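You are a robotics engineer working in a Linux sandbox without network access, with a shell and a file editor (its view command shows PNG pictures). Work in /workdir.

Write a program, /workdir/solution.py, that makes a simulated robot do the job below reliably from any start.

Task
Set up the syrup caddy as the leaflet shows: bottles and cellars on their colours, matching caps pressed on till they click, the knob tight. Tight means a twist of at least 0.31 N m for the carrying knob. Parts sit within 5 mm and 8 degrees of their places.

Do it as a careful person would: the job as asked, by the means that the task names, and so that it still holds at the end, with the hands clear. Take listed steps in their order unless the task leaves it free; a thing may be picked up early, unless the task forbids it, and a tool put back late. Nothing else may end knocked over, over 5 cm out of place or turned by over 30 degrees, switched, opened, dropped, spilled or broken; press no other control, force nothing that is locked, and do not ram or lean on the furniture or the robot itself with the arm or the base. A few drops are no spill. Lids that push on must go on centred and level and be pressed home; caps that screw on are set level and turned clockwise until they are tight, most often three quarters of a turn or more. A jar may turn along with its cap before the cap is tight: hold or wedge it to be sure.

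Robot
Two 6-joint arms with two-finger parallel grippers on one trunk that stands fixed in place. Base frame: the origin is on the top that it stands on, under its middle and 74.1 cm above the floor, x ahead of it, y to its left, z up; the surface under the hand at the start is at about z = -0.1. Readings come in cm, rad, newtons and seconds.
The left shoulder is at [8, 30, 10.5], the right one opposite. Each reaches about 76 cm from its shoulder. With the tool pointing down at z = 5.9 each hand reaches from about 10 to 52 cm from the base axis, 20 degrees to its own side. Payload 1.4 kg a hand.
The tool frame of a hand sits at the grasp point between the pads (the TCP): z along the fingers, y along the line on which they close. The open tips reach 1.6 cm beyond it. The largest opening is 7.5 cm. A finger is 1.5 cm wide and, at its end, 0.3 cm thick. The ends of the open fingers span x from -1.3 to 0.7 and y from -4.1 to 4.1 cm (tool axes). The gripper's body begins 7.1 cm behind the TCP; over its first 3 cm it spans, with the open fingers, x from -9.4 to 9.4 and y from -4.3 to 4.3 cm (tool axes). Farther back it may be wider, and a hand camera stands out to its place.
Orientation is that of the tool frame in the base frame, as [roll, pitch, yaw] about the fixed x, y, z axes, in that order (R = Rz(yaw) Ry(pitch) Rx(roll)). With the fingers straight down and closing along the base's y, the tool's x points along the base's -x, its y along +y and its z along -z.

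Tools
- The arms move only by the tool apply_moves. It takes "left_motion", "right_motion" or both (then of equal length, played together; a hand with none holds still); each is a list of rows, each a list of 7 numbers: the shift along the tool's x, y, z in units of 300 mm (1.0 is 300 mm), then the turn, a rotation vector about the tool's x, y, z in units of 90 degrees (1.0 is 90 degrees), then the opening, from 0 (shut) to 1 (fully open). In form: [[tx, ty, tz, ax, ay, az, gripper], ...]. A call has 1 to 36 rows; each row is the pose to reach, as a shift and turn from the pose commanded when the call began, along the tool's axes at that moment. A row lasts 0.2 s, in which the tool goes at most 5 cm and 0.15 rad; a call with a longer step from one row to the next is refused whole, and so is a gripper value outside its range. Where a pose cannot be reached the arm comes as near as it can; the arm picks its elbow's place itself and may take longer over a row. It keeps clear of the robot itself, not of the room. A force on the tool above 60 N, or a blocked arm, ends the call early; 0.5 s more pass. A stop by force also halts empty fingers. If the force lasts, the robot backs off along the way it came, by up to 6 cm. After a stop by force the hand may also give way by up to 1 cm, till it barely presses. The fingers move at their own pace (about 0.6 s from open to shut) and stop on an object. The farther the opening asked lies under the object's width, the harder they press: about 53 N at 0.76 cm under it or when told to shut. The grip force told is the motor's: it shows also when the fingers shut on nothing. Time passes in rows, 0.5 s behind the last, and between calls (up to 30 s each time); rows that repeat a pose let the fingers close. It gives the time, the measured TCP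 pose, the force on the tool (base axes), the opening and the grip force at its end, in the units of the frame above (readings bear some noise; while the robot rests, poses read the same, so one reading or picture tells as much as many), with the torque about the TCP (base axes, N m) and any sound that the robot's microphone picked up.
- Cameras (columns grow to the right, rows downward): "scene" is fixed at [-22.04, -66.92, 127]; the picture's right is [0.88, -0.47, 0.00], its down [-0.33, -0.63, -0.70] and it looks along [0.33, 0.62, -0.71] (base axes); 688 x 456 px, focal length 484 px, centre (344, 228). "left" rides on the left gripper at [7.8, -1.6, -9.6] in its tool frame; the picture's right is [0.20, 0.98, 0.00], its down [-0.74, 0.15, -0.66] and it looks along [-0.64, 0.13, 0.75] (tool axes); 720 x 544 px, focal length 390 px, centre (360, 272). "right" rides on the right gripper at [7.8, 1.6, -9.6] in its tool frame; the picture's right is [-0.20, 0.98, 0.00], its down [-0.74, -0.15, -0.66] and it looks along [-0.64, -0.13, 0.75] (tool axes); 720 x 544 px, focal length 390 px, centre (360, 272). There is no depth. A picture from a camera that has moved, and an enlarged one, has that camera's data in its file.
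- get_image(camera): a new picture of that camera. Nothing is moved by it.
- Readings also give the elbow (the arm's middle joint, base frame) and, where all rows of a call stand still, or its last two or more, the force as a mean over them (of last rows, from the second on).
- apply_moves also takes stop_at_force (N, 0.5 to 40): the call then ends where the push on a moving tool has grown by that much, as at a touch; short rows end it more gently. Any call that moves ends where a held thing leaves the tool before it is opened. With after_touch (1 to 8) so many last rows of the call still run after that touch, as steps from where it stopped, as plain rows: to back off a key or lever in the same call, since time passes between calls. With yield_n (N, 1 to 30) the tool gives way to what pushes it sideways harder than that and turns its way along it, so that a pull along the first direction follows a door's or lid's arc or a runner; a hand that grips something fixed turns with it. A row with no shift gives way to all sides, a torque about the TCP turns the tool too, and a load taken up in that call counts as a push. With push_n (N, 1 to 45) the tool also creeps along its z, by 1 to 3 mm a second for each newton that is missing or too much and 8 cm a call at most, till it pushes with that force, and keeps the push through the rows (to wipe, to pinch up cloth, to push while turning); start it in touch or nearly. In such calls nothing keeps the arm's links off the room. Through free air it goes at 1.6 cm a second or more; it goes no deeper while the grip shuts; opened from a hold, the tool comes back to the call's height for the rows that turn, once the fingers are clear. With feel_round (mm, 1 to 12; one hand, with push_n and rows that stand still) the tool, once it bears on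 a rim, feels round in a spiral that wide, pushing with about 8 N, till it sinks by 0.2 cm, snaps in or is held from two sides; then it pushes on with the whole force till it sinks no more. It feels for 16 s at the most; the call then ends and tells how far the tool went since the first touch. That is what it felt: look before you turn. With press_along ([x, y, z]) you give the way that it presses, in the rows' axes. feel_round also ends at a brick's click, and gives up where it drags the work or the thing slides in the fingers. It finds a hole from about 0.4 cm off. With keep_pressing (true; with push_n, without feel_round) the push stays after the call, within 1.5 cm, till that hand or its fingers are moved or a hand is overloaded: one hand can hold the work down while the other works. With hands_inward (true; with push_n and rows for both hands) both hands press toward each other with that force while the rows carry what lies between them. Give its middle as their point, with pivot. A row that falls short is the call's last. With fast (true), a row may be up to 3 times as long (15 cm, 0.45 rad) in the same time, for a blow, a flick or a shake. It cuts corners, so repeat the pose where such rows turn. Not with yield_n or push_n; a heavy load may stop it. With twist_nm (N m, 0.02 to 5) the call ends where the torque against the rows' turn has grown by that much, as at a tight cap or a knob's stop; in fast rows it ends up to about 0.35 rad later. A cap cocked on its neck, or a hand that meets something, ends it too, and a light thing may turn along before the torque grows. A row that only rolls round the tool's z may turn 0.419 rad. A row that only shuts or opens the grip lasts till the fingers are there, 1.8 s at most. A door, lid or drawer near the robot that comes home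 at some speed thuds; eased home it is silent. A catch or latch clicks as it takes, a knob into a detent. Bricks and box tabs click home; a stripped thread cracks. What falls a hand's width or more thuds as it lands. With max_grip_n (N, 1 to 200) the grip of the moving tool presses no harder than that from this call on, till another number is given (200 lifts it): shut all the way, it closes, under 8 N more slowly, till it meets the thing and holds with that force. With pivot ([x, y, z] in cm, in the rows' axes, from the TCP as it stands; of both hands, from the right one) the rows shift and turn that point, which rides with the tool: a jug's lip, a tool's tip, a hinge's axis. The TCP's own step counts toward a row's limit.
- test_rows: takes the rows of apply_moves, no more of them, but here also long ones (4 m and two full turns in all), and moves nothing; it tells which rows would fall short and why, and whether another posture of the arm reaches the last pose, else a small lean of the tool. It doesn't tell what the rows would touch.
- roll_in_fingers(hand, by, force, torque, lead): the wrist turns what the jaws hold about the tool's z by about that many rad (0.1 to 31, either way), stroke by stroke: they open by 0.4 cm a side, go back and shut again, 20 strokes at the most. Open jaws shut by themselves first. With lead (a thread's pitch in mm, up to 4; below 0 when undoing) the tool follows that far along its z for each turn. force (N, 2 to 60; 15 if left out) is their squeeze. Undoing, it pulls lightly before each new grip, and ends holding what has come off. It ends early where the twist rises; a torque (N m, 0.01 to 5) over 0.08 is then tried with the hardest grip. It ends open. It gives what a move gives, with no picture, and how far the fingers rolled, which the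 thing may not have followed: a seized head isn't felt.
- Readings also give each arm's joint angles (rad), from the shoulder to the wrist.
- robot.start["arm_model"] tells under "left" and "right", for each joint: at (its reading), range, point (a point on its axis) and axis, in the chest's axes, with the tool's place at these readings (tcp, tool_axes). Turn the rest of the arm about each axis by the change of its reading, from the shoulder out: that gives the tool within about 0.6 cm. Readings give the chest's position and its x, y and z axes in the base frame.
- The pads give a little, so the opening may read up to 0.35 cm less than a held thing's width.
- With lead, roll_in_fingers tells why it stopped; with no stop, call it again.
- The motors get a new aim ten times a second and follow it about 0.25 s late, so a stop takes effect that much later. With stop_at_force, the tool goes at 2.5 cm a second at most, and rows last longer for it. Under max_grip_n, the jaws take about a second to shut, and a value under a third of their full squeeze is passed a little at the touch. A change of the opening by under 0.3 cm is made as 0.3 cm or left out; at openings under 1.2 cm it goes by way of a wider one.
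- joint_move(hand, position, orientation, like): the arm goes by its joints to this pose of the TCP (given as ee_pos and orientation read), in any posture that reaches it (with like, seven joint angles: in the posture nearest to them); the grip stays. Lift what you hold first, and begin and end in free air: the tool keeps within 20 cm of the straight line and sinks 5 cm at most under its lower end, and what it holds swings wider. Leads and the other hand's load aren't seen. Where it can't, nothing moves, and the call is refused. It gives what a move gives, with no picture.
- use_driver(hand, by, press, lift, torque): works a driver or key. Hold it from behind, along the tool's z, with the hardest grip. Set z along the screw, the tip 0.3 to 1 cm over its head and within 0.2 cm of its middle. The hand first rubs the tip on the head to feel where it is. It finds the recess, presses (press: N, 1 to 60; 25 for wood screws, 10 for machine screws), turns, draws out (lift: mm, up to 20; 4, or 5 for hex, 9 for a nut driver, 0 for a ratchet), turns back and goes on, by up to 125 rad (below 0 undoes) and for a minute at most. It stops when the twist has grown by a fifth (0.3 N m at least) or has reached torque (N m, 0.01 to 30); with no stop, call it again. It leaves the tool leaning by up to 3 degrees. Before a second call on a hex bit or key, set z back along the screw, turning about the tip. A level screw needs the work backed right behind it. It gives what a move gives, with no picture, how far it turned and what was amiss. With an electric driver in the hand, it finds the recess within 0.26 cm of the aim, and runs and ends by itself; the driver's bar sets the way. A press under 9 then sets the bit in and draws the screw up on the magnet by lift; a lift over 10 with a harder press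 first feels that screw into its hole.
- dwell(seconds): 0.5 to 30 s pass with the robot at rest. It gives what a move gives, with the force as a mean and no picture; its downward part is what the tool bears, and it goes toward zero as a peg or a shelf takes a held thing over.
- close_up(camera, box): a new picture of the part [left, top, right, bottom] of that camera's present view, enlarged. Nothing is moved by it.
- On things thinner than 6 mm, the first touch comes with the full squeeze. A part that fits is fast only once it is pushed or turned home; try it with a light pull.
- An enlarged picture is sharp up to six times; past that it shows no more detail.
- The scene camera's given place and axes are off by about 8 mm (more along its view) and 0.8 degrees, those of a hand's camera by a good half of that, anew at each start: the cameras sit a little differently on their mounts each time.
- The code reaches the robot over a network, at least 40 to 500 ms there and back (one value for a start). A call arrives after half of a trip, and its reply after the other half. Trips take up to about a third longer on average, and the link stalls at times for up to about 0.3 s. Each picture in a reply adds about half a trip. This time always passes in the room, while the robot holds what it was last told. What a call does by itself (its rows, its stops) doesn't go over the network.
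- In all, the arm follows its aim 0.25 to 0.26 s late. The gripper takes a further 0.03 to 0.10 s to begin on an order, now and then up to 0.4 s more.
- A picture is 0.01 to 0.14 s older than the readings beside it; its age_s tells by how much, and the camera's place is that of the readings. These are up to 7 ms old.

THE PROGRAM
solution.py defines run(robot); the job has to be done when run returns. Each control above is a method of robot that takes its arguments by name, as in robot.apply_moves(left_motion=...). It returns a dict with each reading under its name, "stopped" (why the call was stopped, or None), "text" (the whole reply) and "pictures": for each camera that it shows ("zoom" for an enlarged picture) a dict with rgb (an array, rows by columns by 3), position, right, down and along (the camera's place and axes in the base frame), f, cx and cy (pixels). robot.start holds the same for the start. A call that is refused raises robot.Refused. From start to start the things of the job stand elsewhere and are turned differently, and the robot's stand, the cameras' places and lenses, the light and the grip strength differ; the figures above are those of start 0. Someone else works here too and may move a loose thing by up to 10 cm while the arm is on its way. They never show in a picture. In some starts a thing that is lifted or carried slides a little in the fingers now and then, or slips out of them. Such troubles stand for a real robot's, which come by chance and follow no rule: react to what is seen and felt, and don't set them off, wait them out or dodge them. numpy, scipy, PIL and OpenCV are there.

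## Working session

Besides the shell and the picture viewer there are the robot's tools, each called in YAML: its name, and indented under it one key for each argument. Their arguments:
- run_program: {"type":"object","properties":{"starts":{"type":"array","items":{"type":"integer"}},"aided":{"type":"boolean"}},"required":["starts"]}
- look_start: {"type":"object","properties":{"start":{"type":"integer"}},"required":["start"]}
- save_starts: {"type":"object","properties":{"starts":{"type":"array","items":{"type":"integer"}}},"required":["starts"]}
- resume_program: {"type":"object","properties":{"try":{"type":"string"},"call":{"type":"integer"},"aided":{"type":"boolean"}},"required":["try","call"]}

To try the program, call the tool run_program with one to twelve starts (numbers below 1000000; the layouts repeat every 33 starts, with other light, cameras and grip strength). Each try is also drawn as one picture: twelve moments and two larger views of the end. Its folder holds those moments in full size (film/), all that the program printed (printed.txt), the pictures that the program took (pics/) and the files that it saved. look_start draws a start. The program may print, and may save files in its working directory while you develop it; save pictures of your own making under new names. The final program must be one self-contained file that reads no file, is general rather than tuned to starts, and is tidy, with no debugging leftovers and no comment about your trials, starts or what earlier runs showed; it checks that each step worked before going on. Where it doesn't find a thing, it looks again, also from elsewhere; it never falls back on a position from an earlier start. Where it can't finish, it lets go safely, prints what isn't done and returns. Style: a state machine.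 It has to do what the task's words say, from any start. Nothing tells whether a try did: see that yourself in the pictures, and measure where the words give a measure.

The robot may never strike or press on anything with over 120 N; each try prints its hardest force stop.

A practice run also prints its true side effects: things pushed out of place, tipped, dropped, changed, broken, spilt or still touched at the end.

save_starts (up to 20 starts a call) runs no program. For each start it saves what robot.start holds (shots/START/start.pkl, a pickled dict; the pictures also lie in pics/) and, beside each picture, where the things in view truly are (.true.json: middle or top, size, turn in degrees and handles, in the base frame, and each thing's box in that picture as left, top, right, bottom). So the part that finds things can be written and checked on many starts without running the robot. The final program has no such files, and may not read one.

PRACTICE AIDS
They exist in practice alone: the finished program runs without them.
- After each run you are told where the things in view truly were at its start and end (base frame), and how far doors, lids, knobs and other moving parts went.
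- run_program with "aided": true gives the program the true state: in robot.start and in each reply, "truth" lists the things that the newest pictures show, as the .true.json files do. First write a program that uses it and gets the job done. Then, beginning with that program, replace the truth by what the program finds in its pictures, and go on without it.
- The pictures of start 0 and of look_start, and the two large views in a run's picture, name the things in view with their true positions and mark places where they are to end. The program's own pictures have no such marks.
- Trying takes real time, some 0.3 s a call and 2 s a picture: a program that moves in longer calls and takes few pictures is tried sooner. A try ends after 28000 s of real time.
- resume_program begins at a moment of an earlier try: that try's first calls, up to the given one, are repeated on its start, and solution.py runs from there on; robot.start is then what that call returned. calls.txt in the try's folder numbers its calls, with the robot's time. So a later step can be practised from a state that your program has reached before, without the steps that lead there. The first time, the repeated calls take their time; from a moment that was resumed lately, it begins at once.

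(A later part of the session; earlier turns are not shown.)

```bash
cd /workdir/dev; cat p6_plan.py
```

```text
from p5_arm import *  # DEV


# ---------------------------------------------------------------- planning

class Step:
    """One part of the leaflet: its seat in the frame of the part that takes it, and how it gets there."""

    def __init__(self, name, mate, seat, gates, play, grips, slide=0.0, finish=None):
        self.name, self.mate, self.seat = name, mate, shift(*seat)
        # The heights over the seat at which it meets its mate, and at which it has only so much play.
        self.mouth, self.gate, self.play = gates[0] - seat[2], gates[-1] - seat[2], play
        self.grips = grips      # height and width of each way to hold it, and the side if that matters
        self.slide = slide      # how far it may slide down the post by itself
        self.finish = finish    # how it is fastened on its seat: "screw" or "press"


POST = (POST_TOP, POST_SHOULDER)
SYRUPS = ("green", "blue", "red", "yellow")
STEPS = [
    Step("short spacer", "caddy", (0, 0, 0), POST, 0.06, [(1.6, 2.6), (2.1, 2.6)], slide=7.0),
    Step("guide plate", "caddy", (0, 0, SHORT_SPACER), POST, 0.04, [(2.0, 2.6)], slide=4.0),
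    *[Step(colour + " cellar", "guide plate", (*SPOTS[colour], -SHORT_SPACER), [PLATE_THICKNESS], 0.12,
           [(4.9, 3.0), (6.6, 2.85)]) for colour in ("black", "white")],
    Step("long spacer", "caddy", (0, 0, SHORT_SPACER + PLATE_HUB), POST, 0.06, [(4.5, 2.6)], slide=2.0),
    Step("knob", "caddy", (0, 0, KNOB_SEAT), [POST_TOP], 0.06, [(2.7, 3.6)], finish="screw"),
    *[Step(colour + " bottle", "guide plate", (*SPOTS[colour], -SHORT_SPACER), [PLATE_THICKNESS, -0.1], 0.1,
           [(6.0, 4.6), (9.1, 2.95)]) for colour in SYRUPS],
    *[Step(colour + " cap", colour + " bottle", (0, 0, CAP_SEAT), [BOTTLE_HEIGHT], 0.08,
           [(1.2, 3.8), (1.6, 3.8)], finish="press") for colour in SYRUPS],
    Step("sign", "caddy", (0, SLOT_Y, 0), [SLOT_TOP], 0.08, [(6.2, 0.4, 0), (6.9, 0.4, 0), (6.2, 6.0, 90)]),
]

HOVER = 1.0         # how far over its first gate a part is lined up
SLACK = 1.5         # how much wider than a part the fingers open
STROKE = 60 * DEG   # how far the knob is turned with one grip
SIGN_LEAN = 7 * DEG
WRIST_MOTOR = np.array([-6.6, 0.0, 0.0])    # how far it stands out from the wrist's centre


def grip_pose(height, yaw, tilt, short):
    """The tool in the frame of a thing that it holds at this height, with the pads so far short of its axis."""
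    return turn(2, yaw) @ shift(x=-short * np.sign(tilt), z=height) @ hand_turn(0, tilt) @ shift(*-PAD)


class Grasp:
    """How an arm takes a part and sets it in: the tool's poses in the part's frame and in its seat's."""

    def __init__(self, score, arm=None, width=None, taking=None, setting=None, clear=None, slide=None):
        self.score, self.arm, self.width, self.taking, self.setting = score, arm, width, taking, setting
        self.clear = clear      # the rise that takes the open fingers clear of the part
        self.slide = slide      # the height over the seat at which the fingers have to let go
        self.relay = None       # where the part is to be set down on the way, for another grasp


def capsule(a, b, radius):
    """An obstacle round a stretch: the corners of its box, and a function for the distance from it."""
    return np.minimum(a, b) - radius, np.maximum(a, b) + radius, lambda points: from_stretch(points, a, b) - radius


def column(pose, radius, top):
    """The room round a pose where a thing may be. It counts as a narrow gap, so that an arm can get out of it."""
    def distance(points):
        away = np.maximum(np.linalg.norm(points[:, :2] - pose[:2, 3], axis=1) - radius, points[:, 2] - top)
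        return np.maximum(away, 0.94 + 0.06 * away)

    return np.r_[pose[:2, 3] - radius, 0], np.r_[pose[:2, 3] + radius, top], distance


def outside(edges, points):
    """How far the points lie outside a convex outline on the table."""
    return (points[:, :2] @ edges[:, :2].T + edges[:, 2]).max(1)


def body(shape, pose):
    """A shape as an obstacle."""
    corners = apply(pose, shape.corners)
    return corners.min(0), corners.max(0), lambda points: shape.distance(apply(inverse(pose), points))


class Planner:
    """Finds postures and paths that keep clear of the things, the other arm and what stands round them."""

    FAR = 4.0       # clearances beyond this are all alike

    def __init__(self, scene, arms, start):
        self.scene, self.arms = scene, arms
        self.random = np.random.default_rng(0)
        self.views = {arm: View(start["pictures"][arm.hand]) for arm in arms}
        # Until the table is surveyed the hands stay high and near: planes, with the allowed side positive.
        self.walls = np.array([(0, 0, 1, -16.5), (-1, 0, 0, 42), (0, -1, 0, 46), (0, 1, 0, 48)], float)
        self.footprints = collections.defaultdict(list)     # where things have stood, by the rim of their tray
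        self.stands = collections.defaultdict(list)         # the poses in which round parts stood there
        self.trays, self.bare = {}, []                      # the trays' outlines; other points of the ground
        self.yard = None                                    # the outline round the arms' feet and all the things
        self.parked = {}                                    # the posture in which each arm waits
        self.barred = {arm: [] for arm in arms}             # postures at which an arm was stopped on its way
        self.failed = collections.defaultdict(list)         # for each step, the grasps that ran into trouble

    def fence(self):
        """Keep to the room over the things: the leaflet stands behind them, and anything may lie beside them."""
        for thing in self.scene.resting():
            corners = apply(thing.pose, thing.shape.corners)
            strayed = not thing.placed and (thing.pose[2, 3] < TRAY_FLOOR / 2 or thing.toppled())
            rim = None if thing.placed or strayed else thing.rim
            self.footprints[rim].extend(corners[:, :2])
            if strayed:
                self.bare.append(np.r_[corners[:, :2].mean(0), corners[:, 2].min()])
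            elif rim and not thing.shape.symmetry and not self.trays:
                self.stands[rim].append(upright(thing.pose, TRAY_FLOOR))
        everything = np.vstack(list(self.footprints.values()))
        behind = [np.r_[-x, -y, 0.36, 2.5 - offset] / 1.06 for x, y, offset in ConvexHull(everything).equations if x > 0.8]
        self.walls = np.array(behind + [(0, -1, 0, max(46, everything[:, 1].max() + 14)),
                                        (0, 1, 0, max(48, 16 - everything[:, 1].min()))])
        self.trays = {rim: ConvexHull(points).equations for rim, points in self.footprints.items() if rim}
        self.yard = ConvexHull(np.vstack([everything] + [arm.chain.foot[:2] for arm in self.arms])).equations

    def ground(self, points):
        """How high the ground may be: a tray's floor among its things, its rim round them, cloths farther out."""
        if self.yard is None:
            return 0.0
        heights = [np.interp(outside(edges, points), (0.1, 0.7, 5, 12), (TRAY_FLOOR, rim, rim, 5))
                   for rim, edges in self.trays.items()]
        heights += [np.interp(np.hypot(*(points - spot).T[:2]), (5, 13), (spot[2], 5)) for spot in self.bare]
        return np.min(heights + [np.interp(outside(self.yard, points), (0, 7), (max(TRAY_RIMS), 5))], 0)

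    def obstacles(self, ignore):
        """The walls, the ground and the things; a thing that is not where it was may be anywhere near there."""
        far = np.full(3, 999)
        found = [(-far, far, lambda points: (self.walls[:, :3] @ points.T + self.walls[:, 3:]).min(0)),
                 (-far, np.r_[far[:2], 3], lambda points: points[:, 2] - self.ground(points) + 0.6)]
        found += [body(thing.shape, thing.pose) for thing in self.scene.resting() if thing is not ignore]
        found += [column(thing.last_seen, 10 + thing.shape.high[0], thing.shape.high[2] + 1.5)
                  for thing in self.scene.missing() if thing.last_seen is not None]
        return found + [column(thing.pose, 10 + thing.shape.high[0], thing.shape.high[2] + thing.pose[2, 3])
                        for thing in self.scene.assembly() if self.scene.adrift]

    def robot_parts(self, arm, parked):
        """The trunk, the arms' feet and the other arm, each with the berth that the robot gives it."""
        found = [capsule((0, 0, 0), (-20, 0, 50), 5.3), capsule((0, 0, 0), (0, 0, 0), 7.3)]
        for other in self.arms:
            foot = other.chain.foot
            found += [capsule(foot + (0, -9, 0.3), foot + (0, 9, 0.3), 5.1),
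                      capsule(foot, foot + 9 * UP, 5.0 if other is arm else 7.0)]
            if other is not arm:
                *joints, tool = other.chain.frames(self.parked[other] if parked else other.aim)
                at = [frame[:3, 3] for frame in joints] + list(apply(tool, [(-3.5, 0, -6), (8.6, 0, -10.5)]))
                found += [capsule(at[0], at[1], 10.5), capsule(at[1], at[2], 10.0), capsule(at[2], at[3], 8.0),
                          capsule(at[3], at[5], 5.5), capsule(at[4], at[4], 11.0),
                          capsule(at[3], apply(joints[3], WRIST_MOTOR), 7.0)]
        return found

    def hand(self, arm, opening, spacing):
        """Spheres (x, y, z, radius) in the tool frame that cover the hand with its motor, camera and load."""
        skin = hand_shape(round(opening or max(arm.width(), arm.opening), 1)).skin(spacing)
        if arm.load and not opening:
            skin = np.vstack([skin, apply(arm.load_pose, arm.load.shape.skin(spacing))])
        camera = apply(arm.model.mount, (0, 0, -1.1))
        return np.vstack([np.linspace((-4.4, 0, -10, 2.9), (-4.4, 0, -17.5, 2.9), 4), np.r_[camera, 1.9],
                          np.linspace((-1.5, 0, -12, 1), np.r_[camera, 1], 6), np.c_[skin, np.zeros(len(skin))]])

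    def gaps(self, frames, hand, obstacles):
        """The least gaps between the obstacles and the forearm, wrist and hand."""
        elbow, pitch, centre = (frame[:, :3, 3] for frame in frames[1:4])
        points = np.hstack([apply(frames[4], hand[:, :3]), np.linspace(pitch, elbow, 6, False, axis=1),
                            np.linspace(centre, pitch, 2, False, axis=1),
                            apply(frames[3], [WRIST_MOTOR / 2, WRIST_MOTOR])])
        radii, gaps = np.r_[hand[:, 3], np.full(10, 3.8)], np.full(len(points), self.FAR)
        planar = points.swapaxes(1, 2).copy()
        lows, highs = planar - (radii + self.FAR), planar + (radii + self.FAR)
        low, high = lows.min(2), highs.max(2)
        for lowest, highest, distance in obstacles:
            poses = np.flatnonzero(((low < highest) & (high > lowest)).all(1))
            near = ((lows[poses] < highest[:, None]) & (highs[poses] > lowest[:, None])).all(1)
            if near.any():
                away = np.full(near.shape, np.inf)
                away[near] = distance(points[poses][near])
                gaps[poses] = np.minimum(gaps[poses], (away - radii).min(1))
        return gaps

    def own_gaps(self, arm, q, opening=None):
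        """The least gaps to the robot itself, which goes by its readings."""
        frames, hand = arm.chain.frames(q), self.hand(arm, opening, 3.0)
        upper_arm = from_stretch(apply(frames[4], hand[:, :3]), frames[0][:, None, :3, 3], frames[1][:, None, :3, 3])
        return np.min([self.gaps(frames, hand, self.robot_parts(arm, parked=bool(opening))),
                       (upper_arm - hand[:, 3]).min(1) - 4.4]
                      + [0.25 * joint_distance(q, barred) for barred in self.barred[arm]], 0)

    def clearance(self, arm, q, opening=None, ignore=None):
        """The least gap round the arm at each of these joint angles.

        With an opening given, it is for a later time, when the hand is empty and the other arm is parked."""
        hand, obstacles = self.hand(arm, opening, 1.1), self.obstacles(ignore)
        gaps = [np.minimum(self.gaps(arm.model.frames(batch), hand, obstacles), self.own_gaps(arm, batch, opening))
                for batch in np.array_split(np.reshape(q, (-1, 6)), np.size(q) // 900 + 1)]
        return np.concatenate(gaps).reshape(np.shape(q)[:-1])

    def rise(self, arm, height, pace=1.5):
        """Go straight up, as far as the joints and the robot's body allow; gives the reason if it was stopped."""
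        path = arm.line(arm.model.tool(arm.aim), 0, height)
        path = path + arm.aim - path[0]
        room = np.c_[arm.model.room(path), self.own_gaps(arm, path) - 0.5]
        allowed = np.cumprod((room[1:] > np.minimum(room[0], 0)).all(1)).sum()
        return arm.play(arm.rows(path[:allowed + 1], pace))

    def route(self, arm, goal):
        """Joint angles from the arm's aim to the goal, or None. Free ways branch out from both ends till two meet."""
        ends = np.array([arm.aim, goal])
        least = self.clearance(arm, ends)
        least = np.minimum(0.8 * least, least - 0.1)

        def advance(way, q):
            """The way, carried on straight towards q for as long as it keeps its berth, which narrows at the ends."""
            leg = np.linspace(way[-1], q, int(joint_distance(way[-1], q) / 1.5) + 2)[1:]
            for part in np.array_split(leg, len(leg) // 10 + 1):
                needed = (least + 0.02 * berth ** 2 * joint_distance(part[:, None], ends)).min(1)
                free = self.clearance(arm, part) >= np.minimum(needed, berth)
                way = np.vstack([way, part[:np.cumprod(free).sum()]])
                if not free.all():
                    break
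            return way

        def branch(ways, q):
            stem = ways[joint_distance(np.array([way[-1] for way in ways]), q).argmin()]
            way = advance(stem, q)
            ways += [way] if len(way) > len(stem) else []
            return way

        trees, lifts = [[q[None]] for q in ends], [list(arm.line(arm.model.tool(q), 16, 4)[::4]) + [q] for q in ends]
        for k, berth in enumerate(np.repeat((2.2, 1.6, 1.0), (200, 400, 1200))):
            ways, lift = trees[k % 2], lifts[k % 2]
            near = ways[self.random.integers(len(ways))][-1] + self.random.normal(0, 8, 6) / JOINT_LEVERS
            own = branch(ways, arm.chain.within(lift.pop() if lift else near, 0.08))
            other = branch(trees[1 - k % 2], own[-1])
            if (other[-1] == own[-1]).all():
                break
        else:
            return None
        path = np.vstack([own, other[-2::-1]])[::-1 if k % 2 else 1]
        for shares in [(0, 1), *np.sort(self.random.uniform(-0.2, 1.2, (min(3 * k, 80), 2)).clip(0, 1))]:
            a, b = np.round(np.multiply(shares, len(path) - 1)).astype(int)
            shortcut = advance(path[:a + 1], path[b])
            if (shortcut[-1] == path[b]).all():
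                path = np.vstack([shortcut, path[b + 1:]])
        return path[1:]

    def try_travel(self, arm, goal):
        """Go to the goal if there is a way. An arm that is stopped backs off, and shuns that posture from then on."""
        start, path = arm.aim, self.route(arm, goal)
        if path is None:
            return False
        gaps = ndimage.minimum_filter1d(self.clearance(arm, path), 3)
        stop = arm.play(arm.rows(path, np.clip(1.3 * gaps, 1.0, 4.0)))
        if stop and not (arm.load and arm.dropped()):
            self.barred[arm].append(arm.aim)
            self.scene.adrift |= bool(self.trays and arm.reply["stopped"])
            gone = joint_distance(path, arm.aim).argmin()
            arm.play(arm.rows(np.vstack([start, path[:gone]])[:-6:-1], 1.0))
        if stop:
            raise Trouble(stop)
        return True

    def travel(self, arm, goal):
        if not self.try_travel(arm, goal):
            raise Trouble("there is no free way for the %s arm" % arm.hand)

    def park(self, arm):
        """Draw the arm back and swing it out of the other one's way."""
        outward = np.sign(arm.chain.foot[1]) * np.linspace(50, -20, 8) * DEG
        poses = shift(*arm.chain.foot) @ turn(2, outward) @ shift(19, 0, 23) @ hand_turn(0, 25 * DEG)
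        postures = arm.chain.solve(poses)
        self.parked[arm] = postures[np.minimum(self.clearance(arm, postures), 2.5).argmax()]
        if np.abs(self.parked[arm] - arm.aim).max() > 0.1:
            self.travel(arm, self.parked[arm])
        if arm.astray:
            arm.restate_aim()

    def sight(self, arm, cameras, points, distance, normal=UP):
        """How well each camera pose shows each point of a surface, as far as the hand leaves the view free."""
        view, local = self.views[arm], apply(inverse(cameras), points)
        free = view.free((hand_shape(round(arm.width(), 1)), inverse(arm.model.eye()), 0.4))
        uv = np.clip(view.project(local), 0, view.size - 1).astype(int)
        shown = free[uv[..., 1], uv[..., 0]] * view.inside(uv, 15)
        away = np.linalg.norm(local, axis=-1)
        steep = np.abs((cameras[:, None, :3, 3] - points) @ normal) / away
        return shown * np.minimum(distance / away, 1) ** 2 * np.clip(steep / 0.7, 0, 1) ** 2

    def look(self, arm, points, weights, distance, earlier, normal=UP):
        """Take a shot of as much of the points as can be, from another side than the earlier shots."""
        postures = self.random.uniform((-1.9, -1.2, 0.5, 0.6, -1.0, -1.9), (1.9, 1.0, 2.6, 1.45, 1.0, 1.9), (90000, 6))
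        tools = arm.chain.forward(postures + arm.model.errors[:6])
        within = ((tools[:, :, 3] @ self.walls.T).min(1) > 3.5) & (np.abs(tools[:, 2, 3] - 19) < 11)
        postures, cameras = postures[within], tools[within] @ arm.model.mount
        merit = 1 - 0.0012 * joint_distance(postures, arm.aim)
        for shot in earlier:
            apart = (cameras - shot.camera()) ** 2
            merit *= 1 - 0.35 * (np.exp(-apart[:, :, 3].sum(1) / 200) + np.exp(-apart[:, :, :3].sum((1, 2)) / 2))
        some = points[self.random.choice(len(points), 24, p=weights / weights.sum())]
        order = np.argsort(-merit * self.sight(arm, cameras, some, distance, normal).sum(1))[:300]
        order = order[(self.clearance(arm, postures[order]) > 2.2) & (arm.model.room(postures[order]) > 0.03)][:25]
        cameras = arm.model.tool(postures[order]) @ arm.model.eye()
        scores = [merit[k] * (sight * self.scene.unhidden(camera[:3, 3], points)) @ weights
                  for k, camera, sight in zip(order, cameras, self.sight(arm, cameras, points, distance, normal))]
        for k in np.argsort(scores)[::-1][:3]:
            if scores[k] > 0 and self.try_travel(arm, postures[order[k]]):
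                return arm.shoot()
        raise Trouble("the %s hand's camera cannot get a view" % arm.hand)

    def rate(self, arm, poses, heights, opening, thing):
        """How well the open hand can stand at each height over each pose."""
        q = arm.model.joints_for(shift(z=heights) @ poses[..., None, :, :])
        room = arm.model.room(q)
        gaps, usable = np.full(room.shape, -9.0), room.min(-1) > 0.02
        if usable.any():
            gaps[usable] = self.clearance(arm, q[usable], opening, thing)
        return (np.interp(gaps, (-9, 0.2, 0.3, 0.7, 1.5), (-99, -10, -2, -0.4, 0)) + 3 * np.minimum(room - 0.12, 0)
                - 0.3 * np.abs(q[..., 4]) - 0.04 * np.abs(q[..., 5]))

    def firmness(self, arm, poses, opening):
        """How well the soft arm can press down at each pose, for which it has to aim far beyond it."""
        q, score = arm.model.joints_for(poses).reshape(-1, 6), 0
        for force in (20, 32, 45):
            aims = arm.pressing(q, force)
            spare = np.min([self.own_gaps(arm, aims, opening) / 20, arm.chain.room(aims) + 0.04,
                            arm.MOST_LAG - np.abs(aims - q).max(1)], 0)
            score += np.interp(spare, (0.0, 0.06), (-1.3, 0))
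        return score.reshape(poses.shape[:-2])

    def screened(self, arm, poses, point):
        """How much the things on the caddy stand between the hand's camera, at each pose, and a point."""
        cameras = apply(poses, arm.model.mount[:3, 3])[..., None, :]
        sight = point + np.linspace(0.15, 0.8, 8)[:, None] * (cameras - point)
        gaps = [thing.shape.distance(apply(inverse(thing.pose), sight)) for thing in self.scene.assembly()]
        return np.interp(np.min(gaps, (0, -1)), (0, 1.5), (0.8, 0))

    def grasp(self, step, thing, seat):
        """The best way to take a thing and set it on this seat."""
        best = Grasp(-99)
        tilts, short, rock = np.arange(-40, 54, 4) * DEG, 0.0, 0.0
        awkward = np.interp(tilts / DEG, (-40, -12, -4, 10, 52), (3.0, 1.5, 0.25, 0.0, 0.75))
        if thing.toppled():     # a flat part is taken with the very tips; a round one rocks upright by itself
            tilts = np.outer((-1, 1), np.arange(-27, 29, 5) * DEG + (lean_of(thing.pose) + lean_of(seat)) / 2).ravel()
            short, awkward = max(1.0 - thing.shape.high[1], 0), 0 * tilts
            rock = np.sign(tilts) * 10 * DEG * seat[2, 2] * (not thing.shape.symmetry)
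        symmetry = 2 * np.pi if thing.placed else thing.shape.symmetry
        for (rank, (height, width, *side)), arm in itertools.product(enumerate(step.grips), self.arms):
            if best.score > -0.5 * rank:
                break
            yaws = (side[0] + np.array([0, 180]) if side else np.arange(0, 360, 7.5)) * DEG
            grips = grip_pose(height, yaws, tilts[:, None], short)
            sets = grip_pose(height, yaws, (tilts - rock)[:, None], short)
            clear = thing.shape.high[2] - height + 2.0
            heights = np.linspace(0, step.mouth + HOVER, int(step.mouth / 1.5) + 3)
            taking = self.rate(arm, thing.pose @ grips, np.linspace(0, clear, 4), width + SLACK, thing).min(-1)
            if taking.max() < max(best.score, -9):
                continue
            setting = self.rate(arm, seat @ sets, heights, width + SLACK, thing)
            setting = np.minimum.accumulate(setting[..., ::-1], -1)[..., ::-1] - 0.08 * heights
            setting = setting[..., heights <= step.slide]
            slides, setting = heights[setting.argmax(-1)], setting.max(-1)
            if step.finish == "screw":
                setting = np.min([np.roll(setting, k, 1) for k in range(round(STROKE / yaws[1]) + 1)], 0)
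            if step.finish == "press":
                setting += self.firmness(arm, seat @ grips, width) * (1.0 if thing.placed else 0.3)
            if step.seat[:2, 3].any() and not thing.placed:
                lined_up = shift(z=heights[-1]) @ seat
                setting -= self.screened(arm, lined_up @ grips, apply(lined_up, thing.shape.middle))
            for failed in self.failed[step.name]:
                taking -= 0.7 * (failed.arm is arm) * np.exp(-((grips - failed.taking) ** 2).sum((2, 3)) / 0.4)
                setting -= 0.7 * (failed.arm is arm) * np.exp(-((grips - failed.setting) ** 2).sum((2, 3)) / 0.4)
            scores = taking[:, :, None] + setting[:, None, :] - awkward[:, None, None] - 0.5 * rank
            if symmetry:
                scores -= 99 * (np.abs(wrap(yaws[:, None] - yaws, symmetry)) > 0.01)
            t, a, b = np.unravel_index(scores.argmax(), scores.shape)
            if scores[t, a, b] > best.score:
                best = Grasp(scores[t, a, b], arm, width, grips[t, a], sets[t, b], clear, slides[t, b])
                best.note = '%s rank %d score %.2f tilt %d take %.2f set %.2f slide %.1f' % (arm.hand, rank, best.score, round(tilts[t] / DEG), taking[t, a], setting[t, b], slides[t, b])  # DEV
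        return best

    def fits(self, thing, pose):
        """Whether a part has room at this pose, on its tray's floor or on the bare table well away from the trays."""
        corners = apply(pose, thing.shape.skin(1.1))
        away = {rim: outside(edges, corners) for rim, edges in self.trays.items()}
        level = away[thing.rim].max() < 0.3 if corners[:, 2].min() > TRAY_FLOOR / 2 else np.min([*away.values()]) > 6
        return level and all(other.shape.distance(apply(inverse(other.pose), corners)).min() > 1.2
                             for other in self.scene.resting() if other is not thing)

    def free_spots(self, thing):
        """Places to stand a part: where others stood on its tray, and on the table in front of the caddy."""
        table = np.array(list(itertools.product(np.arange(17, 45, 3), np.arange(-40, 41, 4), [0.0])))
        away = np.min([outside(edges, table) for edges in self.trays.values()], 0)
        merit = np.minimum(away, 12) - 0.4 * np.linalg.norm(table - self.scene.caddy.pose[:3, 3] + (15, 0, 0), axis=1)
        spots = [shift(*table[k]) for k in np.argsort(-merit) if outside(self.yard, table[[k]]) < 0]
        spots = list(itertools.islice((spot for spot in spots if self.fits(thing, spot)), 4))
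        self.bare += [spot[:3, 3] for spot in spots]
        return [pose for pose in self.stands[thing.rim] if self.fits(thing, pose)] + spots

    def relay(self, step, thing, spot):
        """The best way to take a thing and set it down at this pose."""
        if not self.fits(thing, spot):
            return Grasp(-99)
        grips = step.grips[-1:] if thing.shape.symmetry else step.grips
        if thing.toppled():
            grips = grips[:1] + [(height, *grips[0][1:]) for height in np.arange(grips[0][0] - 1.5, 1.4, -1.5)]
        grasp = self.grasp(Step(step.name, None, (0, 0, 0), [1.0], 0.0, grips), thing, spot)
        grasp.relay = spot
        return grasp

    def ways(self, thing):
        """The poses by which a part may go on, None being its seat. A round one that has toppled is first stood up."""
        flat, toppled = bool(thing.shape.symmetry), thing.toppled()
        if flat or not toppled:
            yield [None]
        if thing.placed or flat and not toppled:
            return
        spots, turns = self.free_spots(thing), turn(2, np.arange(0, 180 if flat else 1, 22.5) * DEG)
        for spot, turned in itertools.product(spots, turns):
            yield [spot @ turned] if toppled else [spot, None]
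        for spot, yaw, turned in itertools.product(spots if toppled else [], (270, 225, 315, 180, 0), turns[::2]):
            yield [spot @ turn(2, yaw * DEG) @ thing.lying(), spot @ turned]

    def plan(self, step, thing):
        """The first grasp of a good way for a part."""
        seat = thing.pose if thing.placed else self.scene.things[step.mate].pose @ step.seat
        best, mark = Grasp(-7), thing.mark
        for stops in self.ways(thing):
            grasps = []
            for stop in stops:
                grasps.append(self.grasp(step, thing, seat) if stop is None else self.relay(step, thing, stop))
                grasps[0].score = min(grasps[0].score, grasps[-1].score - 1.5 * (len(stops) - 1))
                if stop is None or grasps[0].score < best.score:
                    break
                thing.rests_at(stop, 0.1, 1)
            best, thing.mark = max(best, grasps[0], key=lambda grasp: grasp.score), mark
            if best.score > -3:
                break
        if not best.arm:
            raise Trouble("no hand can take the %s to its place" % thing.name)
        return best
```

```bash
cd /workdir/dev; cat p5_arm.py p1_shapes.py
```

```text
from p4_scene import *  # DEV


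# ---------------------------------------------------------------- the arms

class Trouble(Exception):
    """A step did not work; the job looks at the table again and goes on from what it finds."""


class Moved(Trouble):
    """Something is no longer where it was seen."""


class Arm:
    """Moves one arm by its joint angles, and knows what it holds."""

    ROW_UNITS = np.r_[[30.0] * 3, [np.pi / 2] * 3]
    STIFFNESS = np.array([80.0, 80.0, 80.0, 10.0, 10.0, 10.0])  # N m per rad
    MOST_LAG = 0.37                                             # a joint that trails its aim by more is blocked
    SIDESTEP = np.array([0.6, 0, 0, 0, 0.8, 0.8]) * DEG         # takes up the friction of the level joints

    def __init__(self, robot, hand, model):
        self.robot, self.hand, self.model, self.chain = robot, hand, model, model.chain
        self.reply = robot.start
        self.aim, self.astray = self.joints(), True     # the joint angles commanded; whether they are only a guess
        self.opening = FULL_OPENING
        self.load, self.load_pose = None, None          # the thing in the fingers, and its pose in the tool frame
        self.news = ""                                  # all that the robot has told since the last part was taken

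    def joints(self):
        return self.chain.solve(read_pose(self.reply, self.hand))

    def lag(self):
        return self.aim - self.joints()

    def tool(self):
        return self.model.tool(self.joints(), self.lag())

    def width(self):
        return self.reply[self.hand + "_gripper_width"]

    def force(self): return np.array(self.reply[self.hand + "_force"])  # DEV
    def twist(self):
        """The torque (N m) with which a clockwise turn about the vertical is resisted."""
        return self.reply[self.hand + "_ft_torque"][2]

    def clicked(self):
        return "snap" in self.news or "click" in self.news

    def dropped(self):
        return "left the tool" in self.news

    def shoot(self):
        picture = self.robot.get_image(camera=self.hand)["pictures"][self.hand]
        keep(self, picture)  # DEV
        return Shot(picture, self.model, self.aim, self.width())

    def play(self, path, **options):
        """Command these joint angles, a row each; gives the reason if the robot ended the motion early."""
        path = self.chain.within(path, 0.003)
        while len(path):
            moves = to_vector(inverse(self.chain.forward(self.aim)) @ self.chain.forward(path[:36]))
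            count = np.argmax(np.r_[np.linalg.norm(moves[:, 3:], axis=1) > 2.7, True])
            rows = np.c_[moves[:count] / self.ROW_UNITS, np.full(count, self.opening / FULL_OPENING)]
            self.reply = self.robot.apply_moves(**{self.hand + "_motion": rows.tolist()}, **options)
            heard(self)  # DEV
            self.news += self.reply["text"]
            if self.reply["stopped"] or "out of reach" in self.reply["text"] and not np.allclose(moves, 0):
                self.aim, self.astray = self.joints(), True
                return self.reply["stopped"] or "the %s arm fell short" % self.hand
            self.aim, path = path[count - 1], path[count:]
        return None

    def rows(self, nodes, pace):
        """Rows from the present aim through the nodes, at most pace cm a row, easing in and out."""
        nodes = np.vstack([self.aim, nodes])
        at = np.linspace(0, len(nodes) - 1, 8 * len(nodes) - 7)
        dense = np.array([np.interp(at, np.arange(len(nodes)), joint) for joint in nodes.T]).T
        poses = self.chain.forward(dense)
        moves = to_vector(inverse(poses[:-1]) @ poses[1:])
        length = np.maximum(np.linalg.norm(moves[:, :3], axis=1), 30 * np.linalg.norm(moves[:, 3:], axis=1)) + 1e-6
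        gone = np.cumsum(length) - length / 2
        pace = np.minimum(np.repeat(np.broadcast_to(pace, len(nodes) - 1), 8), 4.0)
        rows = np.r_[0, np.cumsum(length / np.minimum(pace, np.sqrt(0.1 + 2 * np.minimum(gone, length.sum() - gone))))]
        ticks = np.linspace(0, rows[-1], int(rows[-1]) + 2)[1:]
        return np.array([np.interp(ticks, rows, joint) for joint in dense.T]).T

    def move(self, nodes, pace):
        stop = self.play(self.rows(nodes, pace))
        if stop:
            raise Trouble(stop)

    def line(self, T, start, end):
        """The joint angles along a vertical line, from so far above T to so far above it."""
        return self.model.joints_for(shift(z=np.linspace(start, end, int(abs(end - start)) + 2)) @ T)

    def pressing(self, path, force):
        """The aims at which the soft joints follow the path while the pads press down with this force.

        Near the arm's foot they press a little outwards too, which keeps the aim clear of it."""
        nudged = np.asarray(path)[:, None] + np.vstack([np.zeros(6), 1e-4 * np.eye(6)])
        x, y, z = np.moveaxis(apply(self.chain.forward(nudged), PAD) - self.chain.foot, -1, 0)
        metres = (np.hypot(x, y) * np.interp(np.hypot(x, y)[:, :1], (11, 19), (0.2, 0)) - z) / 100
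        return path + force * (metres[:, 1:] - metres[:, :1]) / 1e-4 / self.STIFFNESS

    def restate_aim(self):
        """After a stop the robot's aim is not known exactly: give it anew, in free air."""
        q = self.chain.within(self.joints(), 0.03)
        T = self.chain.forward(q)
        self.reply = self.robot.joint_move(hand=self.hand, position=T[:3, 3].tolist(),
                                           orientation=Rotation.from_matrix(T[:3, :3]).as_euler("xyz").tolist(),
                                           like=self.reply[self.hand + "_joint angles"])
        heard(self)  # DEV
        self.aim, self.astray = q, False

    def miss(self, T, point):
        return apply(self.tool(), point) - apply(T, point)

    def settle(self, T, point, tolerance, tries=5):
        """Come down to T, always the same way, till the point on the tool is where it should be on the level."""
        path, lag = self.line(T, 0.7, 0), np.zeros(6)
        for k in range(tries):
            miss = self.miss(T, point)
            trace("   settle", miss, self.lag() / DEG)  # DEV
            if np.hypot(*miss[:2]) < tolerance and abs(miss[2]) < 0.2:
                break
            if k and np.linalg.norm(miss) > 1.2:
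                raise Trouble("something is in the %s hand's way" % self.hand)
            lag += (np.clip(self.lag(), -0.1, 0.1) - lag) / max(k, 1)
            self.move(np.vstack([path[0] + self.SIDESTEP, path[-1]]) + lag, (0.7, 0.3))

    def open(self, opening):
        self.opening, self.load = min(opening, FULL_OPENING), None
        self.play([self.aim])

    def grip(self, width, force):
        self.opening = max(width - 1.0, 0.0)
        self.play([self.aim] * 3, max_grip_n=force)
from p0_geom import *  # DEV


# ------------------------------------------------------------------ shapes

# How the colour changes across an edge, from outside a painted face to inside it.
TINT = {None: (0, 0, 0), "red": (0.9, -0.7, -0.3), "green": (-1.0, 0.8, 0.2), "blue": (-0.7, -0.3, 1.0),
        "yellow": (0.55, 0.45, -1.0), "black": (-0.58, -0.58, -0.58), "white": (0.58, 0.58, 0.58)}
# Hue, its tolerance and the least saturation of the paints.
PAINT = {"red": (358, 17, 0.4), "yellow": (48, 13, 0.5), "green": (143, 35, 0.22), "blue": (222, 20, 0.3)}

# The caddy's frame is at the foot of its post, on top of its base; its slot lies towards +y.
BASE_HEIGHT = 1.2
POST_TOP, POST_SHOULDER = 13.3, 11.8
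SLOT_Y, SLOT_TOP = 7.7, 1.35
SPOTS = {"green": (6.0, 3.1), "blue": (-6.0, 3.1), "red": (6.0, -3.1), "yellow": (-6.0, -3.1),
         "black": (0.0, 4.0), "white": (0.0, -4.0)}
SHORT_SPACER, LONG_SPACER, PLATE_HUB, PLATE_THICKNESS, BOTTLE_HEIGHT = 2.6, 6.1, 3.2, 0.4, 9.6
KNOB_SEAT, CAP_SEAT = SHORT_SPACER + PLATE_HUB + LONG_SPACER, 8.4
THREAD_PITCH, TIGHT = 0.125, 0.31    # cm per turn of the knob; N m
WORD_GAPS = [(x, 0.2, z + up) for x, z in ((0.4, 3.75), (1.62, 2.1)) for up in (-0.25, -0.1, 0.1, 0.25)]   # on the sign
TRAY_FLOOR, TRAY_RIBS, TRAY_RIMS = 0.4, 1.3, (1.1, 1.6)


def circle(n):
    angle = (np.arange(n) + 0.5) * 2 * np.pi / n
    return np.stack([np.cos(angle), np.sin(angle), np.zeros(n)], 1)


class Solid:
    """A convex body; round holes along z let the sight through."""

    def __init__(self, corners, holes=()):
        self.corners, self.holes = np.array(corners, float), holes
        self.hull = ConvexHull(self.corners)
        self.planes = np.unique(self.hull.equations.round(4), axis=0)

    @classmethod
    def box(cls, xs, ys, zs, holes=()):
        return cls(list(itertools.product(xs, ys, zs)), holes)

    @classmethod
    def lathe(cls, *profile):
        return cls(np.vstack([circle(12) * r * 1.02 + UP * z for r, z in profile]))

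    def distance(self, points):
        return (self.planes[:, :3] @ points.reshape(-1, 3).T + self.planes[:, 3:]).max(0).reshape(points.shape[:-1])

    def hides(self, eye, points, grow):
        """Whether the body, grown by so much, lies between the eye and each point."""
        start = points @ self.planes[:, :3].T + self.planes[:, 3] - grow
        rate = (eye - points) @ self.planes[:, :3].T
        cross = -start / np.where(np.abs(rate) < 1e-9, 1e-9, rate)
        enter = np.where(rate < -1e-9, cross, 0.0).max(1)
        leave = np.where(rate >= -1e-9, cross, 1.0).min(1)
        hidden = enter < leave
        for x, y, radius in self.holes:
            ends = [points + t[:, None] * (eye - points) for t in (enter, np.maximum(enter, leave))]
            hidden &= np.maximum(*[np.hypot(p[:, 0] - x, p[:, 1] - y) for p in ends]) > radius - grow
        return hidden

    def skin(self, spacing):
        """The corners, and points about so far apart over the surface."""
        points = []
        for a, b, c in self.corners[self.hull.simplices]:
            n = int(2 * max(np.linalg.norm(side) for side in (b - a, c - a, c - b)) / spacing) + 1
            points += [a + (b - a) * i / n + (c - a) * j / n for i in range(n + 1) for j in range(n + 1 - i)]
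        points = np.array(points)
        cells = np.round(points / spacing)
        order = np.argsort(np.linalg.norm(points / spacing - cells, axis=1))
        return np.vstack([self.corners, points[order][np.unique(cells[order], axis=0, return_index=True)[1]]])


class Shape:
    """What a thing looks like (its edges and painted faces) and the room it takes."""

    def __init__(self, *solids, symmetry=0.0, crisp=1.0, leans=(90,)):
        self.solids = solids
        self.symmetry = symmetry    # the turn after which it looks the same again; 0 if it is round
        self.crisp = crisp          # the share of its edges that shows at best
        self.leans = leans          # by how many degrees it leans when it has toppled
        self.corners = np.vstack([solid.corners for solid in solids])
        self.low, self.high = self.corners.min(0), self.corners.max(0)
        self.middle = (self.low + self.high) / 2
        self.reach = np.linalg.norm(self.corners - self.middle, axis=1).max()
        self.edges, self.flanks, self.faces, self.clues = [], [], np.zeros((0, 9)), []

    def add_edge(self, points, along, outward, tint, facing):
        """An edge; facing 1 or -1 keeps only its near or its far part."""
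        size = np.ones((len(points), 1))
        self.edges.append(np.hstack([points, along * size, outward * size, TINT[tint] * size, facing * size]))
        return self

    def ring(self, r, z, tint=None, at=(0, 0), outward=(1, 0), facing=0, n=36, clue=False):
        radial = circle(n)
        if clue:
            self.clue(None, r, z, at)
        return self.add_edge(np.r_[at, z] + r * radial, np.cross(UP, radial),
                             outward[0] * radial + outward[1] * UP, tint, facing)

    def line(self, a, b, outward, tint=None, facing=0, n=8):
        steps, along = (np.arange(n)[:, None] + 1.0) / (n + 1), np.subtract(b, a)
        return self.add_edge(a + steps * along, unit(along), unit(outward), tint, facing)

    def frame(self, half_x, half_y, z, tint=None, y=0.0, n=(8, 8)):
        for s in (-1, 1):
            self.line((-half_x, y + s * half_y, z), (half_x, y + s * half_y, z), (0, s, 0), tint, n=n[0])
            self.line((s * half_x, y - half_y, z), (s * half_x, y + half_y, z), (s, 0, 0), tint, n=n[1])
        return self

    def flank(self, r0, z0, r1, z1, tint=None, n=6):
        """The two outlines of a cone or cylinder."""
        steps = (np.arange(n) + 0.5) / n
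        self.flanks.append((r0 + steps * (r1 - r0), z0 + steps * (z1 - z0), (r1 - r0) / (z1 - z0), tint))
        return self

    def add_face(self, points, normals, paint):
        size = np.ones((len(points), 1))
        self.faces = np.vstack([self.faces, np.hstack([points, normals * size, PAINT[paint] * size])])
        return self

    def face(self, paint, r, z, at=(0, 0), side=False):
        return self.add_face(np.r_[at, z] + r * circle(16), circle(16) if side else UP, paint)

    def clue(self, paint, r, z, at=(0, 0)):
        """What to search the table for: a level ring or, with a paint, the near side of a band."""
        self.clues.append(((paint, r, z), np.r_[at, 0.0]))
        return self

    def outline(self, eye):
        """Points on the edges as seen from the eye, with their direction, outward normal and tint."""
        rows = np.vstack(self.edges)
        level = np.cross(rows[:, 3:6], UP)
        level *= np.where((level * rows[:, 6:9]).sum(1) < -1e-6, -1, 1)[:, None]
        rows = [rows[rows[:, 12] * ((eye - rows[:, :3]) * level).sum(1) >= 0, :12]]
        away, bearing = np.hypot(eye[0], eye[1]), np.arctan2(eye[1], eye[0])
        for r, z, slope, tint in self.flanks:
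            cosine = (r[0] + slope * (eye[2] - z[0])) / max(away, 1e-6)
            for side in (-1, 1) if abs(cosine) < 0.9 else ():
                radial = turn(2, bearing + side * np.arccos(cosine))[:3, 0]
                rest = np.r_[unit(slope * radial + UP), unit(radial - slope * UP), TINT[tint]]
                rows.append(np.hstack([np.outer(r, radial) + np.outer(z, UP), np.tile(rest, (len(r), 1))]))
        return np.vstack(rows)

    def hides(self, eye, points, grow):
        rays, to_middle = unit(points - eye), self.middle - eye
        close = to_middle @ to_middle - (rays @ to_middle) ** 2 < (self.reach + 0.5) ** 2
        hidden = np.zeros(len(points), bool)
        if close.any():
            hidden[close] = np.any([solid.hides(eye, points[close], grow) for solid in self.solids], 0)
        return hidden

    def distance(self, points):
        return np.min([solid.distance(points) for solid in self.solids], 0)

    @functools.lru_cache(maxsize=None)
    def skin(self, spacing):
        points = np.vstack([solid.skin(spacing) for solid in self.solids])
        return points[self.distance(points) > -0.05]


def carried(pose, rows, directions):
    """Rows that begin with a point and so many directions, in the pose's parent frame."""
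    turned = [rows[:, 3 * k:3 * k + 3] @ pose[:3, :3].T for k in range(1, directions + 1)]
    return np.hstack([apply(pose, rows[:, :3]), *turned, rows[:, 3 * directions + 3:]])


class Group(Shape):
    """Several shapes that move as one; the members are (shape, pose in the group) pairs."""

    def __init__(self, members):
        super().__init__(Solid(np.vstack([apply(pose, shape.corners) for shape, pose in members])),
                         symmetry=2 * np.pi, crisp=0.8)
        self.members = members
        self.faces = np.vstack([carried(pose, shape.faces, 1) for shape, pose in members])
        self.clues = [((paint, r, round(z + pose[2, 3], 1)), apply(pose, at))
                      for shape, pose in members for (paint, r, z), at in shape.clues]

    def outline(self, eye):
        parts = [carried(pose, shape.outline(apply(inverse(pose), eye)), 2) for shape, pose in self.members]
        rows, own = np.vstack(parts), np.repeat(np.eye(len(parts), dtype=bool), [len(part) for part in parts], 1)
        return rows[~(self.shades(eye, rows[:, :3], 0.12) & ~own).any(0)]

    def shades(self, eye, points, grow):
        """Whether each member hides each point."""
        return np.array([shape.hides(apply(inverse(pose), eye), apply(inverse(pose), points), grow)
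                         for shape, pose in self.members])

    def hides(self, eye, points, grow):
        return self.shades(eye, points, grow).any(0)


def caddy_shape():
    shape = Shape(Solid.box((-9.5, 9.5), (-6.7, 6.7), (-BASE_HEIGHT, 0)),
                  Solid.box((-0.6, 0.6), (-0.6, 0.6), (0, POST_SHOULDER)),
                  Solid.lathe((0.39, POST_SHOULDER), (0.39, POST_TOP)),
                  Solid.box((-3.4, 3.4), (SLOT_Y - 0.54, SLOT_Y + 0.54), (-BASE_HEIGHT, SLOT_TOP)),
                  symmetry=2 * np.pi)
    for colour, at in SPOTS.items():
        shape.ring(2.183 if colour in PAINT else 1.44, 0, colour, at, n=40 if colour in PAINT else 24)
        if colour in PAINT:
            shape.face(colour, 1.5, 0, at).clue(colour, 0, 0, at)
    for x, y in itertools.product((-0.58, 0.58), repeat=2):
        shape.line((x, y, 5), (x, y, POST_SHOULDER), (x, y, 0), n=6)
    shape.frame(3.12, 0.28, SLOT_TOP, "black", SLOT_Y, (16, 4)).frame(3.39, 0.535, SLOT_TOP, None, SLOT_Y, (16, 5))
    return shape.flank(0.38, POST_SHOULDER + 0.1, 0.38, POST_TOP - 0.2, n=3)


def spacer_shape(height):
    shape = Shape(Solid.lathe((1.29, 0), (1.29, height - 0.05)))
    shape.ring(1.265, height, "white", clue=True).ring(0.91, height - 0.09, "black", clue=True)
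    return shape.flank(1.3, 0.1, 1.3, height - 0.1, n=int(2 * height) + 1).ring(1.3, 0.03, facing=1)


def plate_shape():
    holes = [(*at, 2.43 if colour in PAINT else 1.63) for colour, at in SPOTS.items()]
    shape = Shape(Solid.box((-9.2, 9.2), (-6.3, 6.3), (0, PLATE_THICKNESS), holes),
                  Solid.lathe((1.3, PLATE_THICKNESS), (1.3, PLATE_HUB)), symmetry=np.pi, leans=())
    for x, y, r in holes:
        shape.ring(r, PLATE_THICKNESS, at=(x, y), n=32 if r > 2 else 24, clue=True)
    shape.frame(9.2, 6.3, PLATE_THICKNESS, n=(20, 14))
    return shape.frame(0.62, 0.62, PLATE_HUB, "black", n=(4, 4)).ring(1.3, PLATE_HUB, n=16)


def cellar_shape():
    shape = Shape(Solid.lathe((1.5, 0), (1.5, 5.55)), Solid.lathe((1.35, 5.55), (1.35, 6.76), (0.8, 7.37)), crisp=0.8)
    shape.ring(0.8, 7.37, n=24, clue=True).ring(1.35, 6.76, clue=True).ring(1.35, 5.55, facing=1)
    shape.ring(1.5, 5.55, clue=True).flank(1.35, 5.6, 1.35, 6.7, n=3)
    return shape.flank(1.5, 0.2, 1.5, 5.4, n=12).ring(1.5, 0.03, facing=1, n=24)


def knob_shape():
    shape = Shape(Solid.lathe((1.3, 0), (1.3, 1.87)), Solid.lathe((1.8, 1.87), (1.8, 3.38), (1.3, 3.88)),
                  leans=(90, 180))
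    shape.ring(1.3, 3.88, clue=True).ring(1.8, 3.38, facing=1).ring(1.8, 3.38, "red", facing=-1, clue=True)
    shape.ring(1.8, 1.87, facing=1).ring(1.3, 0, "red").ring(0.42, 0, "black").add_face(0.9 * circle(16), -UP, "red")
    shape.flank(1.8, 1.87, 1.8, 3.38, "red").flank(1.3, 0, 1.3, 1.8, "red").flank(1.8, 3.38, 1.3, 3.88, "red", n=2)
    return shape.face("red", 1.57, 3.66).face("red", 1.85, 2.6, side=True).clue("red", 0, 3.0)


def bottle_shape(colour):
    shape = Shape(Solid.lathe((2.3, 0), (2.3, 6.8), (1.45, 8.1)), Solid.lathe((1.45, 8.1), (1.45, 9.55)), crisp=0.9)
    shape.ring(2.34, 6.61, colour, outward=(0.01, 1), facing=1, n=56)
    shape.ring(2.34, 3.5, colour, outward=(0.01, -1), facing=1, n=56).flank(2.34, 3.5, 2.34, 6.6, colour, n=4)
    shape.ring(1.455, 9.57, clue=True, n=24).ring(1.15, 9.57, n=16).flank(1.455, 8.2, 1.455, 9.3, n=3)
    for z in (3.85, 6.25):
        shape.face(colour, 2.36, z, side=True).clue(colour, 2.34, z)
    return shape


def cap_shape(colour):
    shape = Shape(Solid.lathe((1.9, 0), (1.9, 1.56), (0.57, 1.96)), Solid.lathe((0.57, 1.96), (0.3, 3.28)),
                  leans=(90, 133))
    shape.ring(1.9, 1.56, facing=1, n=48).ring(1.9, 1.56, colour, facing=-1, n=48, clue=True)
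    shape.ring(1.9, 0, colour, n=48).ring(0.3, 3.28, n=12).ring(1.53, 0, "black").add_face(1.7 * circle(16), -UP, colour)
    shape.flank(1.925, 0.1, 1.925, 1.5, colour, n=4).flank(0.57, 1.96, 0.3, 3.28, n=4)
    return shape.face(colour, 1.4, 1.75).face(colour, 1.96, 0.8, side=True).clue(colour, 0, 1.3)


def sign_shape():
    shape = Shape(Solid.box((-3, 3), (-0.2, 0.2), (0, 7.5)), symmetry=np.pi)
    for s in (-1, 1):
        y = 0.2 * s
        shape.line((-3, y, 7.5), (3, y, 7.5), (0, s, 0), "white", n=14)
        shape.line((2.98 * s, -0.2, 7.5), (2.98 * s, 0.2, 7.5), (s, 0, 0), n=3)
        shape.line((2.98 * s, -0.2, 0), (2.98 * s, 0.2, 0), (s, 0, 0), facing=1, n=3)
        shape.line((-3, y, 6.5), (3, y, 6.5), (0, 0.01 * s, 1), "white", facing=1, n=14)
        for x in (-2.98, 2.98):
            shape.line((x, y, 1.2), (x, y, 6.4), (x, 0, 0), n=11)
        shape.add_face(np.linspace((-2.5, 1.1 * y, 7), (2.5, 1.1 * y, 7), 8), (0, s, 0), "red")
    for x in np.linspace(-2.6, 2.6, 7):
        shape.clue("white", 0.01, 7.5, (x, 0))
    return shape


# A finger's sections in the tool frame: z, its front and back along x, and its thickness.
FINGER = ((1.6, 0.5, -0.75, 0.27), (-1.35, 0.72, -3.2, 0.75), (-4.2, 0.85, -6.2, 2.1), (-5.2, 0.9, -9.5, 2.6),
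          (-7.0, 0.95, -9.5, 2.6))
FULL_OPENING = 7.5
PAD = np.array([-0.25, 0.0, 0.8])   # the point between the pads where things are held


@functools.lru_cache(maxsize=None)
def hand_shape(opening):
    """The gripper's body and its fingers."""
    solids = [Solid.box((-9.4, 0.6), (-4.3, 4.3), (-8.9, -6.4)), Solid.box((-9.2, -7.0), (-1.4, 1.4), (-10.7, -8.9))]
    for side, sections in itertools.product((-1, 1), zip(FINGER, FINGER[1:])):
        solids.append(Solid([(x, side * (opening / 2 + y), z) for z, front, back, thick in sections
                             for x in (front, back) for y in (0, thick)]))
    return Shape(*solids)
```

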